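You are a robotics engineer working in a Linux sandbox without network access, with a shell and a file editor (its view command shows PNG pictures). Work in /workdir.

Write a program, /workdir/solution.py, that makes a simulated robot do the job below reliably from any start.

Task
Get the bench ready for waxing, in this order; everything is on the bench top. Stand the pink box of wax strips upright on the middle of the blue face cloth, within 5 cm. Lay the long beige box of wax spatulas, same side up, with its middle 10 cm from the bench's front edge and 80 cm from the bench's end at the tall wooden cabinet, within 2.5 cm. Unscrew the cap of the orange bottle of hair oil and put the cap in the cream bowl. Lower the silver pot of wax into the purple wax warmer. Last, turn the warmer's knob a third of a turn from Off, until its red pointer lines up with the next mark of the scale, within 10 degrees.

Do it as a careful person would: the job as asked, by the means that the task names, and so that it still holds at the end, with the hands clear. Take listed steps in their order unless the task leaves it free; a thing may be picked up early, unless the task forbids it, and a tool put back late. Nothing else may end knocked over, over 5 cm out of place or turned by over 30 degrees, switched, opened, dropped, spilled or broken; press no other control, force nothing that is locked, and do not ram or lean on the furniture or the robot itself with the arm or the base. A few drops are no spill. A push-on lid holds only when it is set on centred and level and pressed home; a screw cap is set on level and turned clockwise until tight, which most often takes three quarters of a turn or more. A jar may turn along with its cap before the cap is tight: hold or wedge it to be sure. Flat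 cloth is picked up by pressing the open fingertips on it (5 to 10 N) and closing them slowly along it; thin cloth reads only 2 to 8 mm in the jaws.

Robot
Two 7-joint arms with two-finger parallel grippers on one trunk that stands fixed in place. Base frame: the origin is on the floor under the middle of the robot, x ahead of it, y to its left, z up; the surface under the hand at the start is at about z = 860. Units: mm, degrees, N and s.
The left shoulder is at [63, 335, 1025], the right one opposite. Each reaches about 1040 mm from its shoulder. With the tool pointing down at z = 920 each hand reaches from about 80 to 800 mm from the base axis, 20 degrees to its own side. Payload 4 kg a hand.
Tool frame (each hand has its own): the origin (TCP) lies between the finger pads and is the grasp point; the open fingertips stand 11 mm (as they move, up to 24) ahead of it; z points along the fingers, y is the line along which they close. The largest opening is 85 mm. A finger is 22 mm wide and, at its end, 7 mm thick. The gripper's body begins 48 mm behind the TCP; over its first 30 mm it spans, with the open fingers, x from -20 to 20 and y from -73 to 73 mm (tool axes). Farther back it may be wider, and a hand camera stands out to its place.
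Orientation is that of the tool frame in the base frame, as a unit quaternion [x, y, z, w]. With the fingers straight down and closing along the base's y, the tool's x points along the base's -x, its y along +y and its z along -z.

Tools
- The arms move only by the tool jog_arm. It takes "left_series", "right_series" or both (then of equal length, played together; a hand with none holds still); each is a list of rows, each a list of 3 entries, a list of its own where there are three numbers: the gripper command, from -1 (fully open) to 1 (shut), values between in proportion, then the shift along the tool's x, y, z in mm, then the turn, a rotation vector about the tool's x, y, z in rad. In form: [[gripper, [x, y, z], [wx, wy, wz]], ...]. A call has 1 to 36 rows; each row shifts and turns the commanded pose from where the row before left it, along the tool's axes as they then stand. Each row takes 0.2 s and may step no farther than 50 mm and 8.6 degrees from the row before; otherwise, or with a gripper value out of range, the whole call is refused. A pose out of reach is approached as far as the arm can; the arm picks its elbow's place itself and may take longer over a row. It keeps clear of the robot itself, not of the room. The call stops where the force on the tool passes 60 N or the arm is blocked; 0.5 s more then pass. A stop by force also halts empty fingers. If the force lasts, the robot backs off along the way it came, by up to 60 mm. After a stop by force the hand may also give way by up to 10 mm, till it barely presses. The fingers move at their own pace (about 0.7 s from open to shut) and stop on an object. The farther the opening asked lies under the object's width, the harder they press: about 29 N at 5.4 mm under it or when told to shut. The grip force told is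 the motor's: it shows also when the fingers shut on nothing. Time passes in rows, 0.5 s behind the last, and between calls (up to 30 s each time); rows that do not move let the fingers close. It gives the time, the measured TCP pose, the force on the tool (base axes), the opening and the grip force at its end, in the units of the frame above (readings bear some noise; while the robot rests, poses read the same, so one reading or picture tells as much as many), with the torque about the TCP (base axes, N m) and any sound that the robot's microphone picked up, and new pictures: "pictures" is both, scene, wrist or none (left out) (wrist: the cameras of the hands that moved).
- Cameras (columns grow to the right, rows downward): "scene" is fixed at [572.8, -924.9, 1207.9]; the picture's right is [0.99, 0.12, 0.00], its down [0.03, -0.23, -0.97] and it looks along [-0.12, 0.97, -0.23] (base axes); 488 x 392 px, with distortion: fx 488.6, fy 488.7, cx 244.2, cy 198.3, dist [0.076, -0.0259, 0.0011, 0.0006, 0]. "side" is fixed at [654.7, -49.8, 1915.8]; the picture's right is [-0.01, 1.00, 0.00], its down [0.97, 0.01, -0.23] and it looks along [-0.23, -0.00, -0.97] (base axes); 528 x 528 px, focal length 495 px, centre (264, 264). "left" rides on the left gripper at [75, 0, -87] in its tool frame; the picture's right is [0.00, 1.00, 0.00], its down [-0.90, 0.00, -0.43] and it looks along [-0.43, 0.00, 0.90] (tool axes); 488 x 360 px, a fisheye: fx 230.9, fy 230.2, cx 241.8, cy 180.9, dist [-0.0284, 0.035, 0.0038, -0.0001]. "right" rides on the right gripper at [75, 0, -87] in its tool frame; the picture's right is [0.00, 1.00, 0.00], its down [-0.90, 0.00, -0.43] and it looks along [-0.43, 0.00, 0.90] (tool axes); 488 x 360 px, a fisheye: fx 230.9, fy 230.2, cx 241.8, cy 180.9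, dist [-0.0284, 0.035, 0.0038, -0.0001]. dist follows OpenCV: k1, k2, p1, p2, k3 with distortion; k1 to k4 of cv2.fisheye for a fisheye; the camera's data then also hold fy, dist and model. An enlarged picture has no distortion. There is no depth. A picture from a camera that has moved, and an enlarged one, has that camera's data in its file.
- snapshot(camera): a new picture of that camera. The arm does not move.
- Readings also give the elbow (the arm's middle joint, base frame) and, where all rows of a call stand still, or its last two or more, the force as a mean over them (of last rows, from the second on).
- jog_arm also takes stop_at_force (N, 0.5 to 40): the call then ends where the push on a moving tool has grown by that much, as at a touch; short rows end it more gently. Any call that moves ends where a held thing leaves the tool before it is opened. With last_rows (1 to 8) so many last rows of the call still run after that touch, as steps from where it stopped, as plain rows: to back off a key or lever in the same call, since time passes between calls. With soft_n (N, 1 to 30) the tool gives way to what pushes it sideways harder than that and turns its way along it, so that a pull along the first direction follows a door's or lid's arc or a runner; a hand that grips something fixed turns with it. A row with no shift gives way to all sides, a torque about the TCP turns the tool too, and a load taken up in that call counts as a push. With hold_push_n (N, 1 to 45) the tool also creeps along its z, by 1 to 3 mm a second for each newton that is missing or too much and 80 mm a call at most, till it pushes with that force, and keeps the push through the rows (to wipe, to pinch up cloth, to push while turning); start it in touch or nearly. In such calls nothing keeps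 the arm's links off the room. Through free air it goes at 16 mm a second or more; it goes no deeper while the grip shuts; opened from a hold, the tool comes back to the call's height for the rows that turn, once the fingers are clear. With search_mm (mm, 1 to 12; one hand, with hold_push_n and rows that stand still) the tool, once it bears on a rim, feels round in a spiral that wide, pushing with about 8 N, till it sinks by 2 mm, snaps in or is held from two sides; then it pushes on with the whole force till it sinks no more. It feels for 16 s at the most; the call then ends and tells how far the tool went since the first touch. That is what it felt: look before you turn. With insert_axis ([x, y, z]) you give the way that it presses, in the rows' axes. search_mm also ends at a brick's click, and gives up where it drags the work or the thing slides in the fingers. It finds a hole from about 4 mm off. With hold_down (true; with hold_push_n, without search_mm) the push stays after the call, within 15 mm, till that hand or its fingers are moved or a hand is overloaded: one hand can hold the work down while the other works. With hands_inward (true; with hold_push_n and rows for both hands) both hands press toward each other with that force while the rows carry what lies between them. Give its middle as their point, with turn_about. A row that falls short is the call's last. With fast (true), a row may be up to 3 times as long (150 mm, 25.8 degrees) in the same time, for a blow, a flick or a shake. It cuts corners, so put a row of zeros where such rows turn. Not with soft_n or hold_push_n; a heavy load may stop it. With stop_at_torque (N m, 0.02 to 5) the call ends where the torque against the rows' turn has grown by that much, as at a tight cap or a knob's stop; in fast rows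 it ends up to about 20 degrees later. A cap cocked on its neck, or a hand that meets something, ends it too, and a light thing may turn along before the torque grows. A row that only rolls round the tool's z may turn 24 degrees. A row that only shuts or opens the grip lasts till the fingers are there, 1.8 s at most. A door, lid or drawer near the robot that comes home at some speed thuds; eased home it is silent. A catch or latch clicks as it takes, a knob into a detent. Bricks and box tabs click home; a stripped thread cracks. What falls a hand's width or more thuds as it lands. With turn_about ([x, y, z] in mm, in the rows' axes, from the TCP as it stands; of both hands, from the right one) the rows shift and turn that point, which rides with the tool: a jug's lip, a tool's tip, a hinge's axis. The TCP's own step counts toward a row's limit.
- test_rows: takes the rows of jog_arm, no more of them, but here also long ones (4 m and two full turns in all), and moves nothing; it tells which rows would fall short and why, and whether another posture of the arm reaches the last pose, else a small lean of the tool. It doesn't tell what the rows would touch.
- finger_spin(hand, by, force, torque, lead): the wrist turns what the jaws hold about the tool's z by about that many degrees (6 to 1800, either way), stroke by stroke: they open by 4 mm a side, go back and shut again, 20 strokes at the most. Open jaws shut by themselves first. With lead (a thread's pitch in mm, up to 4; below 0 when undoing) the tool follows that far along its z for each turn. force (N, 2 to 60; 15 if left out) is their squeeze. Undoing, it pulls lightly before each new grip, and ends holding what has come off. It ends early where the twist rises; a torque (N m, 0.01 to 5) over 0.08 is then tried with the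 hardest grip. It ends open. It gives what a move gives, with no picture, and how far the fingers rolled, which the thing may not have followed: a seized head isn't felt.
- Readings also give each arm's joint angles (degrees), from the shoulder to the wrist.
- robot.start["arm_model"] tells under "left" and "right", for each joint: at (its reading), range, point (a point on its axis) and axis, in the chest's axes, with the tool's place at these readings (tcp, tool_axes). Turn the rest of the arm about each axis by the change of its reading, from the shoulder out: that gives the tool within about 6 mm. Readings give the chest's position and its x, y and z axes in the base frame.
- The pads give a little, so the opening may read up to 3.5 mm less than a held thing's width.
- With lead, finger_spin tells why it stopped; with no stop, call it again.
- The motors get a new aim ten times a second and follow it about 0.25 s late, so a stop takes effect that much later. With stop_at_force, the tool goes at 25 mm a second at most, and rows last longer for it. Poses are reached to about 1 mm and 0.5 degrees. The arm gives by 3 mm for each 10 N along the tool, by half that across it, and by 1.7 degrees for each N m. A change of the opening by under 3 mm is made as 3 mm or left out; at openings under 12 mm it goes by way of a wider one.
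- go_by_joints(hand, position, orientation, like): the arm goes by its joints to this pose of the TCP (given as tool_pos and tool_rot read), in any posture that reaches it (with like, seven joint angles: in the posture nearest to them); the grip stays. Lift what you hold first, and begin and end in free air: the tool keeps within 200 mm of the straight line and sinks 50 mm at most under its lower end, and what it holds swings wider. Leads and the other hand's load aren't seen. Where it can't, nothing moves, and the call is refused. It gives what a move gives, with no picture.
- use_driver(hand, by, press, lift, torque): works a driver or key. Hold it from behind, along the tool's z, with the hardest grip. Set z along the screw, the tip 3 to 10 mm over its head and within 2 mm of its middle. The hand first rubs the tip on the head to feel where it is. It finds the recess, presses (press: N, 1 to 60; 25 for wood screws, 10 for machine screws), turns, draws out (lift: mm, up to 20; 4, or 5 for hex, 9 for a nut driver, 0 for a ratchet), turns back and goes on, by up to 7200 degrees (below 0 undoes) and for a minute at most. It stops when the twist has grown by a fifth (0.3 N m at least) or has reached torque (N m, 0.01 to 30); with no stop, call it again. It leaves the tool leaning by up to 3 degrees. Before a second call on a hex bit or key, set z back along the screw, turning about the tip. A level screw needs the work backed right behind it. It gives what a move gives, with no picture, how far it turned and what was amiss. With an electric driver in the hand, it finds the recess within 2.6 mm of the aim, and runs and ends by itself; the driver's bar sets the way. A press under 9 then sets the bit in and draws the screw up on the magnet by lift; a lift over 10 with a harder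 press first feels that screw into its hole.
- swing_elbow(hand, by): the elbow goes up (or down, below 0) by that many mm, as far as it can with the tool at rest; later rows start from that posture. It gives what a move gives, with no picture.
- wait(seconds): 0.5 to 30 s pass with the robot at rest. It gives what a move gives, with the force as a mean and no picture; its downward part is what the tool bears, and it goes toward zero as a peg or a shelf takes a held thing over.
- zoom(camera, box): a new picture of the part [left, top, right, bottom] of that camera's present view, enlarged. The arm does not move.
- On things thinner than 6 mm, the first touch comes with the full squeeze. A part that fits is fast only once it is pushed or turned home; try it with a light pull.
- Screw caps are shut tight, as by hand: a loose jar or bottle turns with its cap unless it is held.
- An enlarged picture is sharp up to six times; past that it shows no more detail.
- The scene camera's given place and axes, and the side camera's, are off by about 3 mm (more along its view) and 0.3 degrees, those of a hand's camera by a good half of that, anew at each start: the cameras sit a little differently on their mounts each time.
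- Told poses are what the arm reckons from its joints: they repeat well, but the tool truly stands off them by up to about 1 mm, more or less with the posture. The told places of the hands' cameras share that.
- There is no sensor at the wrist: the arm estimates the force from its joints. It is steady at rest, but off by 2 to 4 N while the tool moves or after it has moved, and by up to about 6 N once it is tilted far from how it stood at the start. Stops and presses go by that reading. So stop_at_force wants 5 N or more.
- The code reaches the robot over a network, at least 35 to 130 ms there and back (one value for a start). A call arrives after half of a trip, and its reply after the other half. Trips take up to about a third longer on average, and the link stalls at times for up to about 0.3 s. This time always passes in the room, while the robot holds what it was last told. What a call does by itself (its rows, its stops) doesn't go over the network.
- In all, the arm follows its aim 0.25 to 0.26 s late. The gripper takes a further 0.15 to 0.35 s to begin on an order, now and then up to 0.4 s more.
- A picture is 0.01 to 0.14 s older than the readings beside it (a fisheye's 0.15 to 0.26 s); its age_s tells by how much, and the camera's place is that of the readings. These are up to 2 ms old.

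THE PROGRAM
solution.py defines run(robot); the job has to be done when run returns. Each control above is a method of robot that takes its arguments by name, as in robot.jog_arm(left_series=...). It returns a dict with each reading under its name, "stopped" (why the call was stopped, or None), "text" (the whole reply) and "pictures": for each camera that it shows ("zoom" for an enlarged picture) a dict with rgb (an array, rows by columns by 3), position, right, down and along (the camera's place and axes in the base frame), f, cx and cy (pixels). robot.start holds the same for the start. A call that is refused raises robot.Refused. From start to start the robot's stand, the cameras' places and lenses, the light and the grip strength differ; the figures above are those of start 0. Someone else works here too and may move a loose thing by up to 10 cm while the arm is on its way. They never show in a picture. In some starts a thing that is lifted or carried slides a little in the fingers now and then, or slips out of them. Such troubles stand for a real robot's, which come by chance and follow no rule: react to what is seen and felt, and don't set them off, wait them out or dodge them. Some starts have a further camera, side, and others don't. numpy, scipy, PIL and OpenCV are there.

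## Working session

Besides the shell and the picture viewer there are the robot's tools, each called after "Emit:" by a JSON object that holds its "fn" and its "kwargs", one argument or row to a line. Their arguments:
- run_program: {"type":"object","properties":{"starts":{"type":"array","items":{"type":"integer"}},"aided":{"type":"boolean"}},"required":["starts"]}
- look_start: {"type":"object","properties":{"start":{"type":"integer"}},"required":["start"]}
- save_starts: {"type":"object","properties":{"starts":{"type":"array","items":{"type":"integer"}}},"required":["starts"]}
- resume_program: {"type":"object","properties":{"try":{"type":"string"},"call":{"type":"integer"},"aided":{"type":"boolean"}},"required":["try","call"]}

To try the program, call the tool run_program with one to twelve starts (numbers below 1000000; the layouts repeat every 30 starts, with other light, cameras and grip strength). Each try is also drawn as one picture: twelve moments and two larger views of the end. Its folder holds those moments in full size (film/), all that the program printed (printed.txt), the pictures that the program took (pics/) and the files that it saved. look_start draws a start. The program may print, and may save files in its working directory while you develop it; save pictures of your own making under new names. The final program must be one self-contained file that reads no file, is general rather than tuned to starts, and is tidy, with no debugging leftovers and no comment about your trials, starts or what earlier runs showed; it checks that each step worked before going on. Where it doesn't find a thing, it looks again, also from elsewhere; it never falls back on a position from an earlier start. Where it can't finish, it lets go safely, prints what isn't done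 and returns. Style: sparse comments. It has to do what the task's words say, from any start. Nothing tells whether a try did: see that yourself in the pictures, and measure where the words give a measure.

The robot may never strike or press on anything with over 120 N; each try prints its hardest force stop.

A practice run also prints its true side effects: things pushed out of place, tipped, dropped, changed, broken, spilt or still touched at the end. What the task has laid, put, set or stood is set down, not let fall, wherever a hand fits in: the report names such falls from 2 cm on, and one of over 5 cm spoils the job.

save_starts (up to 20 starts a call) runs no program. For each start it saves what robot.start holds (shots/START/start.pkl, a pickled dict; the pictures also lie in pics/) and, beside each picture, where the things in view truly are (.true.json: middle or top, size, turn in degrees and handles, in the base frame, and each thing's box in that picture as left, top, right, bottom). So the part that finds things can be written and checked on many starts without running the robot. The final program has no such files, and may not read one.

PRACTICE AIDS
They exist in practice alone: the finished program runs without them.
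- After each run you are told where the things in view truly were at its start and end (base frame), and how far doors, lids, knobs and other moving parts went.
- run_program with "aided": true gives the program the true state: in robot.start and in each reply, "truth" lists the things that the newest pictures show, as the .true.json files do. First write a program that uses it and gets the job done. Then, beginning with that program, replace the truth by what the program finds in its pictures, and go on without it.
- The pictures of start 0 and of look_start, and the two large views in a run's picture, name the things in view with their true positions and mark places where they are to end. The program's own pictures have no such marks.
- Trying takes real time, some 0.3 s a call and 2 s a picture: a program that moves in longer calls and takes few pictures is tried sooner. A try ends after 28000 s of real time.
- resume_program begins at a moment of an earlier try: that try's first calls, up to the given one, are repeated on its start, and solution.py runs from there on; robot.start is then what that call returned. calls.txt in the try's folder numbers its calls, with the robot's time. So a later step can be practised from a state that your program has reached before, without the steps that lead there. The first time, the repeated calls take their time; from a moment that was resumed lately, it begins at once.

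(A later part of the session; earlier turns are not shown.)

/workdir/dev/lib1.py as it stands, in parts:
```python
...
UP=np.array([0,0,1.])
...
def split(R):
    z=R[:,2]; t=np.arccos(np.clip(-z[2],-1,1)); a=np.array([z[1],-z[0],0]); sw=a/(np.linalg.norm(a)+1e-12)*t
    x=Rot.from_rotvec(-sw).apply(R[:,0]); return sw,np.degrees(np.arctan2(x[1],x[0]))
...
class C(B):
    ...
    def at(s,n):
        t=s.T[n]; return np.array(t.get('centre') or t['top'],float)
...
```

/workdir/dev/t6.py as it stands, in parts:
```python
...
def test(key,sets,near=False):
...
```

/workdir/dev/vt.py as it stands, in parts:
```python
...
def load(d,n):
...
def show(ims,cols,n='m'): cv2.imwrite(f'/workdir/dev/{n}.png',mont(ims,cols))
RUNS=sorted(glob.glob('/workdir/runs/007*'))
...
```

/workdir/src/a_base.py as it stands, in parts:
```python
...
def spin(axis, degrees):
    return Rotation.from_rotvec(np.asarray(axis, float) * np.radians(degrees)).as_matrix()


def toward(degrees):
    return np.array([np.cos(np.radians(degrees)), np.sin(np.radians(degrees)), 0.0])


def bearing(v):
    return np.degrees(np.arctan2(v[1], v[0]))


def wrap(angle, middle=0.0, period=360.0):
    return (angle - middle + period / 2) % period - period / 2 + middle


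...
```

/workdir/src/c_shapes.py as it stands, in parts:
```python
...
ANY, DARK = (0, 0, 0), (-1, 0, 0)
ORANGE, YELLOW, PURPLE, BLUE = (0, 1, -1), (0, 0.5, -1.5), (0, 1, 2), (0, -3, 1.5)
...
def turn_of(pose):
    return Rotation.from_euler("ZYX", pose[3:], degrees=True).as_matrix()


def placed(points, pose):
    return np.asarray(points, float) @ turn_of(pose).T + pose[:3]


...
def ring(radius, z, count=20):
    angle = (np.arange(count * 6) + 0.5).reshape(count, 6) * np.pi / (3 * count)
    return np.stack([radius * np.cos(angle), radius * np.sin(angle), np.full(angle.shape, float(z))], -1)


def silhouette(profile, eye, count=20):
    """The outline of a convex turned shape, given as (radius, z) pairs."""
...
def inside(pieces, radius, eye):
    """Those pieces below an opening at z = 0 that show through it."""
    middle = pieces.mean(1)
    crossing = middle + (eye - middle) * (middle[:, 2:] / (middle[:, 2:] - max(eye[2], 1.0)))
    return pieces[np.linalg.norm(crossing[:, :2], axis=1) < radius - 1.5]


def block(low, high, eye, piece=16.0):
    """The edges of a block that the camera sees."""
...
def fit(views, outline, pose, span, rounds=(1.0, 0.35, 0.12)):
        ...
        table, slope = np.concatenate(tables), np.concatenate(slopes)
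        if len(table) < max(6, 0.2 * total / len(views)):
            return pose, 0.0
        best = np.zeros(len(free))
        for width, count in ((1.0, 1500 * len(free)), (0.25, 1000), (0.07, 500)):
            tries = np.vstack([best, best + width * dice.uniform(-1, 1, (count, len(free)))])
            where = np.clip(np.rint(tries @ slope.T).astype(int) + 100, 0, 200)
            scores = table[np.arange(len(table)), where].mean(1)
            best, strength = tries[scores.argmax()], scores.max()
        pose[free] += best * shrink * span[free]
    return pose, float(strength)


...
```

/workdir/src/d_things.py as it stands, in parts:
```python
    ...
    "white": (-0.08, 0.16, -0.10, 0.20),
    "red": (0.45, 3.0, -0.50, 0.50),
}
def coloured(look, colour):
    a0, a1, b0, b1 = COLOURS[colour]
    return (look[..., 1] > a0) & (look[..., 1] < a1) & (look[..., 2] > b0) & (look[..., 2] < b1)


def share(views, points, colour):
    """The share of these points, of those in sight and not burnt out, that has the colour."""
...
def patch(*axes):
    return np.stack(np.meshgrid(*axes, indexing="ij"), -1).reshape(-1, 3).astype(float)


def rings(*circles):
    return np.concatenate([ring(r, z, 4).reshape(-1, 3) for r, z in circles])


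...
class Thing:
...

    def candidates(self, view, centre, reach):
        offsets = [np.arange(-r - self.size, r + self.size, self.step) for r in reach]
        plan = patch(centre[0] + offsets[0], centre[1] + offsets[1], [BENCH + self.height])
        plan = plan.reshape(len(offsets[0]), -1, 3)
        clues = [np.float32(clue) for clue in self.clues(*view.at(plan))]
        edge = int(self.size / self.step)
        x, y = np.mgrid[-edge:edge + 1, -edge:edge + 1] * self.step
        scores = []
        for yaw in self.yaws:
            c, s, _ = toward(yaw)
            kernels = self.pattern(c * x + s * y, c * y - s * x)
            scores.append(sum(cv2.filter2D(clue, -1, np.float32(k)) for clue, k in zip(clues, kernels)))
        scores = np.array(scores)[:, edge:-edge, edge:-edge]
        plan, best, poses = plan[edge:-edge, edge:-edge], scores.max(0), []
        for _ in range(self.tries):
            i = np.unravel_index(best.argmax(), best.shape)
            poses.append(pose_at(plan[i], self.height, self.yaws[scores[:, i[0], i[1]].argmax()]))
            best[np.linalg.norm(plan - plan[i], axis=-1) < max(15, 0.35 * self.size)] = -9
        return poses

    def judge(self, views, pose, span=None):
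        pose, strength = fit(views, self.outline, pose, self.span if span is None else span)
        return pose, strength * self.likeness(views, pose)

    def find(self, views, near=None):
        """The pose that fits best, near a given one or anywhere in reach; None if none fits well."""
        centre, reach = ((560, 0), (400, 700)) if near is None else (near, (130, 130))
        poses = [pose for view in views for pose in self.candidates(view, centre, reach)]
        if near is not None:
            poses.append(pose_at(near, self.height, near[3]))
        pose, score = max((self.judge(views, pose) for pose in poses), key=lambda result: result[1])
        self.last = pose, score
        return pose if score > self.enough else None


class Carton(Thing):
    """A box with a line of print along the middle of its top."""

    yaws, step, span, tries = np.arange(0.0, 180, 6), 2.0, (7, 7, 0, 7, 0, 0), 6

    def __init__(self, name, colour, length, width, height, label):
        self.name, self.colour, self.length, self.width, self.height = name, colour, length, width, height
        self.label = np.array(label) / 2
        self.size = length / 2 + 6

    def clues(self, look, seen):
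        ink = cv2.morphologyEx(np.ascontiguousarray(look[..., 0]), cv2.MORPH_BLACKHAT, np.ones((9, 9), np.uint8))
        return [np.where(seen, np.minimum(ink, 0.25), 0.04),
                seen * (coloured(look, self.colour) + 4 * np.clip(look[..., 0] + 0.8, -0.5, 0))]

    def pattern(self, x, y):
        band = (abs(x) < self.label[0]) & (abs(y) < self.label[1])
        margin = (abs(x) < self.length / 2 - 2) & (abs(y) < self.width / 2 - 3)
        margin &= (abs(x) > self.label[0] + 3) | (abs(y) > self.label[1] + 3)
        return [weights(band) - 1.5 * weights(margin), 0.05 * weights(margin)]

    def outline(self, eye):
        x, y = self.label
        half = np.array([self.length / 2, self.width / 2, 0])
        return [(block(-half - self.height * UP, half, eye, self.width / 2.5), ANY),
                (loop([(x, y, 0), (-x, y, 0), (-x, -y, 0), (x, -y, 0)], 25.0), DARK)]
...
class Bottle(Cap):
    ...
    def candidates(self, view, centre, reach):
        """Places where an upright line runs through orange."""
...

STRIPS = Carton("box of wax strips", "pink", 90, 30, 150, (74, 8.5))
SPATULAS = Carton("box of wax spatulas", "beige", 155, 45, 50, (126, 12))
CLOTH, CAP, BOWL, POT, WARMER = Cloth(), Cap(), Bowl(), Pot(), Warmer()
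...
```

View /workdir/dev/m.png

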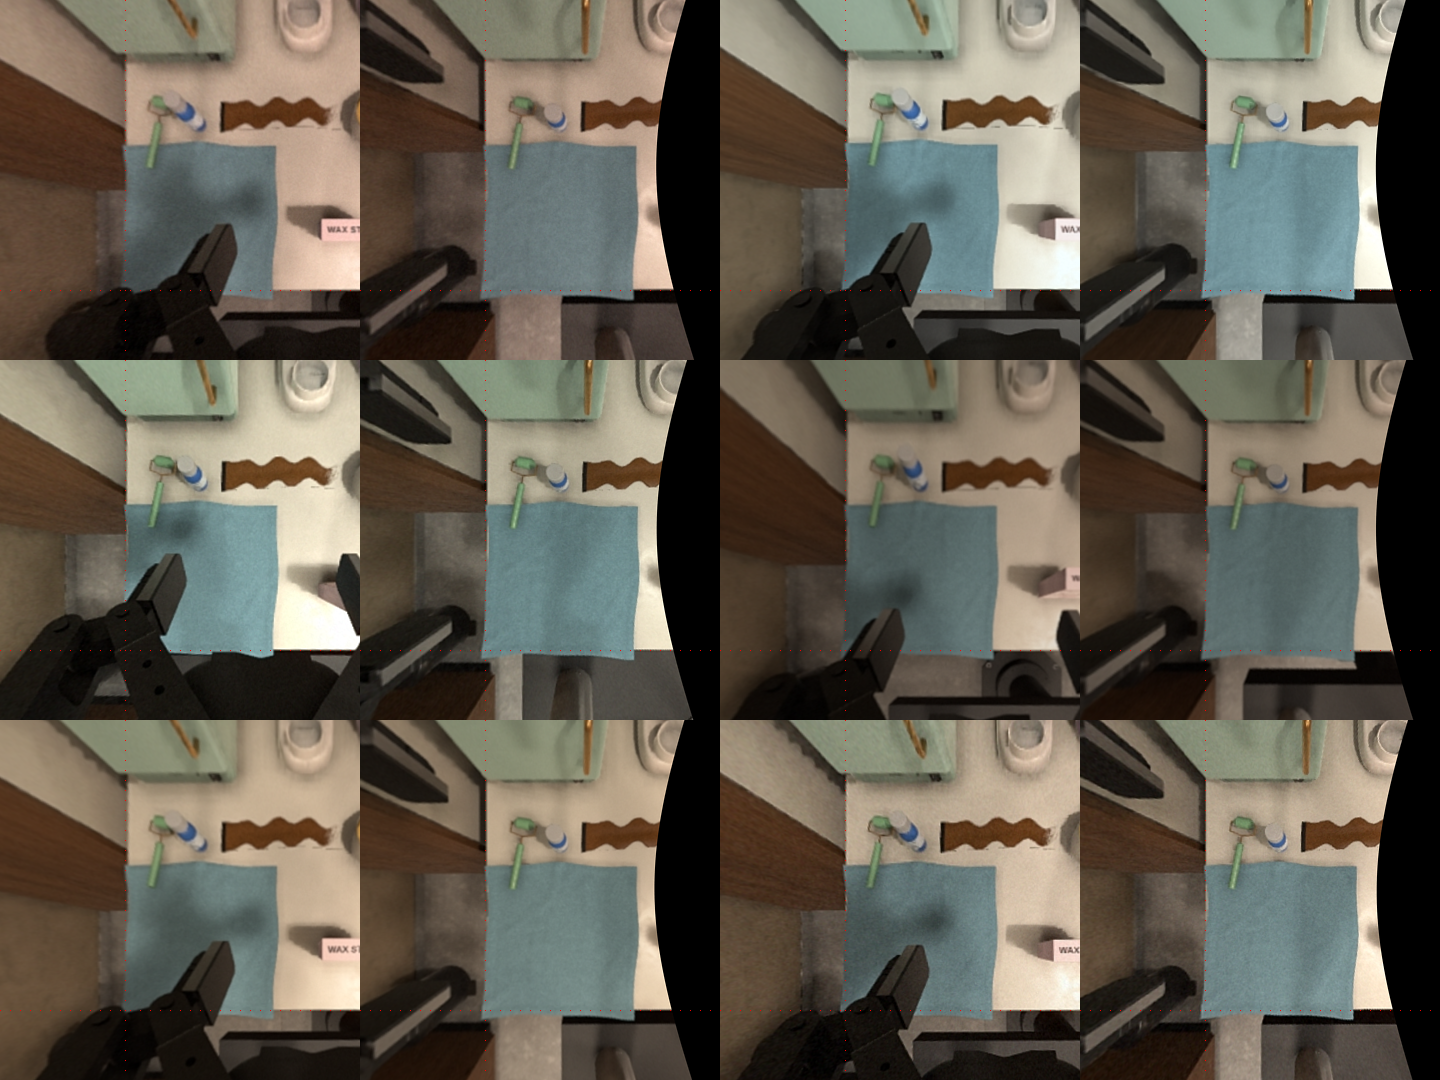

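```bash
cd /workdir; python3 - <<'E'
s=open('src/c_shapes.py').read()
s=s.replace("""            best, strength = tries[scores.argmax()], scores.max()
""","""            winner = (scores - 0.004 * shrink * np.abs(tries).sum(1)).argmax()
            best, strength = tries[winner], scores[winner]
""")
open('src/c_shapes.py','w').write(s)
s=open('src/d_things.py').read()
s=s.replace('''    "red": (0.45''','''    "bench": (-0.12, 0.09, -0.12, 0.15),
    "red": (0.45''')
a=s.index('    def candidates(self, view, centre, reach):\n        poses = super()'); b=s.index('STRIPS = Carton')
s=s[:a]+'''    def judge(self, views, pose, span=None):
        front = [view for view in views if self.shows_panel((view.eye - pose[:3]) @ turn_of(pose))]
        if front and span is None:
            yaws = np.arange(-60.0, 61, 5)
            marks = [self.panel(front, np.r_[pose[:3], yaw, 0, 0]) - abs(yaw - pose[3]) / 500 for yaw in yaws]
            pose = np.r_[pose[:3], yaws[np.argmax(marks)], 0, 0]
        return super().judge(views, pose, np.multiply(self.span if span is None else span, [1, 1, 1, bool(front), 1, 1]))

    @staticmethod
    def shows_panel(eye):
        return np.hypot(eye[0], eye[1]) > 150

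    def panel(self, views, pose):
        def wall(ys):
            return placed(patch([-82], ys, [-38, -50, -62]), pose)
        return share(views, wall(np.linspace(-30, 30, 7)), "white") + share(views, wall([-45, 45]), self.colour)

    def outline(self, eye):
        parts = [(silhouette([(76, -101), (79, -82), (78, -50), (74, -7), (68, 0)], eye, 26), PURPLE)]
        if eye[2] > 20:
            parts += [(ring(self.well, 0), ANY), (inside(ring(53.8, -42), self.well, eye), ANY)]
        if self.shows_panel(eye):
            parts += [(block((-86, -35.5, -98), (-77, 35.5, -33), eye), ANY)]
        return parts

    def likeness(self, views, pose):
        return share(views, placed(rings((62, 0), (68, -3)), pose), self.colour)

    def read_knob(self, view, knob, yaw):
        """The knob's middle and its pointer's angle, clockwise from upright; None if it does not show."""
        axis, right = toward(yaw), toward(yaw - 90)
        rise, side = np.mgrid[-80:81, -80:81] * 0.25
        look, seen = view.at(knob - 6 * axis + side[..., None] * right + rise[..., None] * UP)
        _, labels, stats, _ = cv2.connectedComponentsWithStats(np.uint8(seen & coloured(look, "red")))
        if len(stats) < 2 or not 10 < stats[1:, 4].max() / 16 < 40:
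            return None
        pointer = labels == 1 + stats[1:, 4].argmax()
        spots = np.c_[rise[pointer], side[pointer]]
        middle = spots.mean(0)
        way = np.linalg.svd(spots - middle, full_matrices=False)[2][0]
        way *= np.sign(way @ middle)
        hub = middle - 6.9 * way
        return knob + hub[0] * UP + hub[1] * right, wrap(bearing(way), 120)


def bench_edge(views, outward, slack, depths, stretch):
    """The longest straight line, within `slack` degrees, where the bench gives way to something darker.

    Gives its outward bearing and its distance from the robot's axis that way, or None."""
    plan = patch(np.arange(*depths, 2.0), np.arange(*stretch, 4.0), [BENCH]) @ spin(UP, outward).T
    plan = plan.reshape(-1, len(np.arange(*stretch, 4.0)), 3)
    spots = []
    for view in views:
        look, seen = view.at(plan)
        shade = look[..., 0]
        bench = seen & coloured(look, "bench") & (shade > -0.9)
        inner = np.all([np.roll(bench, k, 0) for k in range(3, 14)], 0)
        outer = np.roll(seen & (look[..., 1] > -0.1) & (shade < np.roll(shade, 8, 0) - 0.15), -5, 0)
        light = np.exp(shade)
        drop = np.roll(light, 1, 0) - np.roll(light, -1, 0)
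        crest = (drop >= np.roll(drop, 1, 0)) & (drop > np.roll(drop, -1, 0)) & (drop > 0.05)
        spots.append(plan[13:-5][(inner & outer & crest)[13:-5]])
    spots = np.concatenate(spots)
    best = 0, None, None
    for angle in outward + np.arange(-slack, slack + 0.1, 0.25):
        depth = np.sort(spots @ toward(angle))
        if len(depth):
            count = np.searchsorted(depth, depth + 5) - np.arange(len(depth))
            best = max(best, (count.max(), angle, np.median(depth[count.argmax():][:count.max()])), key=lambda b: b[0])
    bench_edge.n = best[0]
    return best[1:] if best[0] >= 22 * len(views) ** 0.5 else None


'''+s[b:]
open('src/d_things.py','w').write(s)
E
cat > dev/t9.py <<'E'
exec(open('/workdir/dev/t6.py').read().split("if __name__")[0])
for ns in ['surveyL+surveyR','surveyR','spat_set','spat_hover0']:
    out=[]
    for r in RUNS:
        V=[load(r,n) for n in ns.split('+')]; e=bench_edge(V,180,20,(-480,-100),(-500,600))
        out.append(e and f'({e[0]:.2f},{-e[1]-220-V[0].off[0]:.1f},{bench_edge.n})')
    print('front',ns,*out)
for ns in ['surveyL','cloth','surveyL+cloth','strips_set','surveyR']:
    out=[]
    for r in RUNS:
        V=[load(r,n) for n in ns.split('+')]; e=bench_edge(V,90,0,(150,850),(-800,-200))
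        out.append(e and f'({e[1]-500-V[0].off[1]:.1f},{bench_edge.n})' or f'None{bench_edge.n}')
    print('end',ns,*out)
for n in ['knob_pre_z','knob_near_z','knob_t0_z','knob_t1_z','knob_t2_z','knob_end_z','knob_near']:
    out=[]
    for r in RUNS:
        v=load(r,n); d=v.T['wax warmer dial']; k=np.array(d['centre']); e=WARMER.read_knob(v,k,0)
        out.append(e and f'({(e[0]-k)[1]:.1f},{(e[0]-k)[2]:.1f}|{e[1]-d["now"]:.1f})')
    print(n,*out)
test('warmer',['surveyL','surveyR','surveyL+surveyR']); test('warmer',['warmer','warmer_z','pot_pre0','pot_held','pot_done','knob_high','knob_pre'],True)
test('spat',['spat_down'],True); test('strips',['strips_down'],True)
E
python3 dev/t9.py
```

```text
front surveyL+surveyR (180.00,2.0,224) (179.75,1.6,198) (179.25,4.9,75) (179.75,0.4,200) (180.00,0.0,214) (180.00,0.0,199)
front surveyR (179.75,3.2,98) (179.75,2.9,88) (179.25,3.7,42) (179.75,1.1,83) (179.75,0.9,96) (179.75,1.0,84)
front spat_set (179.75,1.3,148) (179.50,3.0,136) (179.75,2.6,123) (179.75,0.9,123) (179.75,1.4,148) (179.50,2.9,135)
front spat_hover0 (180.50,0.6,131) (180.50,-3.2,90) (179.50,3.1,101) (179.50,1.0,96) (180.00,0.0,108) (180.25,-1.9,94)
end surveyL (-2.0,45) (-4.0,45) (-2.0,44) (-4.0,45) (-4.0,44) (-2.0,44)
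end cloth (-0.0,44) (-4.0,44) (-4.0,44) (-4.0,44) (-2.0,44) (-0.0,44)
end surveyL+cloth (-0.0,88) (-4.0,89) (-4.0,88) (-4.0,89) (-3.0,88) (-0.0,88)
end strips_set (-0.0,35) (-6.0,36) (-4.0,31) (-4.0,33) (-4.0,30) (-2.0,33)
end surveyR None19 (-10.0,30) (-4.0,30) (-10.0,31) None20 (-10.0,30)
knob_pre_z (-0.5,-0.4|-0.1) (-1.2,-1.0|-0.6) (3.2,0.2|0.0) (-0.7,-1.7|-0.4) (-0.4,-1.4|-0.3) (-0.0,-0.5|-0.2)
knob_near_z (-1.2,-1.3|0.0) (-0.9,-1.1|-0.4) (2.0,0.0|0.9) (-0.2,-1.5|0.2) (-0.2,0.2|0.0) (0.2,-0.5|-0.2)
knob_t0_z (0.4,-0.8|-0.4) (-0.2,-0.6|-0.0) (2.8,0.3|0.6) (-0.8,-2.0|0.1) (-0.2,-1.1|-0.0) (0.1,-0.6|-0.2)
knob_t1_z (0.2,-1.2|0.2) (-0.2,-0.9|-0.2) (1.8,0.0|-0.1) (-0.0,-1.9|-0.0) (-0.4,-1.4|0.3) (0.5,-0.6|0.3)
knob_t2_z (-0.5,-1.1|-0.6) (-0.3,-0.7|-0.0) (2.1,-0.1|0.1) (-0.4,-2.2|0.5) (-0.3,-1.6|-0.1) (0.2,-0.7|-0.1)
knob_end_z (-0.5,-1.8|0.2) (-0.1,-1.2|-0.1) (2.2,-0.1|-0.1) (-0.5,-2.0|-0.3) (-0.8,-1.3|0.0) (0.3,-0.3|-0.2)
knob_near (-1.3,-1.5|-0.2) (-1.2,-1.4|-0.2) (1.8,-0.1|1.6) None (-0.7,-1.3|0.7) (0.3,0.1|-0.1)
warmer surveyL (-2.3,1.9,-3|0.73) (6.4,-6.1,-1|0.76) (4.0,-2.2,-0|0.66) (1.6,-3.1,-1|0.59) (-3.2,0.0,-2|0.73) (1.0,1.7,-0|0.59) 0.4s
warmer surveyR (7.8,4.5,3|0.59) (1.3,0.1,2|0.61) (4.1,2.2,2|0.72) (-4.4,-1.3,3|0.72) (-6.8,-1.0,4|0.73) (-6.6,-0.1,2|0.73) 0.3s
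warmer surveyL+surveyR (5.7,2.0,1|0.65) (0.6,-2.3,0|0.69) (3.4,0.3,0|0.73) (1.6,-0.9,1|0.65) (-1.3,0.6,2|0.62) (0.7,2.0,1|0.56) 1.1s
warmer warmer (1.6,-0.5,0|0.82) (2.4,-2.3,0|0.84) (-0.8,3.9,0|0.84) (-0.6,0.8,0|0.84) (0.6,-0.1,0|0.82) (-0.1,0.8,0|0.84) 0.3s
warmer warmer_z (0.6,0.1,0|0.77) (0.5,-0.8,0|0.79) (-1.5,2.9,0|0.80) (0.0,0.2,0|0.77) (0.4,0.1,0|0.76) (-0.3,0.1,0|0.77) 0.2s
warmer pot_pre0 (2.2,0.3,0|0.55) (-2.6,-1.2,-0|0.74) (-4.0,0.1,0|0.75) (-5.8,0.2,0|0.55) (-2.7,-0.8,1|0.74) (-3.3,0.1,1|0.63) 0.3s
warmer pot_held (5.1,0.6,-0|0.72) (4.6,-0.9,-0|0.72) (-3.0,1.3,0|0.71) (2.4,0.4,0|0.70) (3.0,0.0,0|0.72) (2.7,0.7,0|0.71) 0.3s
warmer pot_done (2.0,0.4,0|0.75) (0.0,1.0,0|0.75) (-0.5,2.7,0|0.74) (-0.7,-0.4,0|0.75) (0.1,0.0,0|0.77) (-1.1,0.8,0|0.76) 0.2s
warmer knob_high (-0.1,0.2,0|0.38) (3.5,-2.1,-0|0.44) (-3.5,2.0,0|0.44) (1.4,-1.4,0|0.42) (-3.4,0.0,-0|0.44) (2.7,-0.7,-0|0.45) 0.3s
warmer knob_pre (4.8,-0.6,0|0.77) (3.4,-1.5,-0|0.76) (3.2,1.8,-0|0.78) (15.3,-5.0,-7|0.50) (2.3,-0.5,0|0.73) (4.9,0.2,0|0.77) 0.2s
spat spat_down (1.6,0.5,3|0.31) (-0.1,0.7,0|0.75) (-0.7,0.4,-0|0.69) (-6.0,14.1,40|0.07) (-0.5,0.1,-0|0.71) (-0.0,0.5,0|0.75) 0.3s
strips strips_down (0.5,0.5,0|0.73) (0.6,-1.2,-0|0.73) (0.7,-0.8,-0|0.71) (0.3,0.3,-0|0.70) (0.3,-0.5,-0|0.70) (0.4,-0.3,0|0.73) 0.4s
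```

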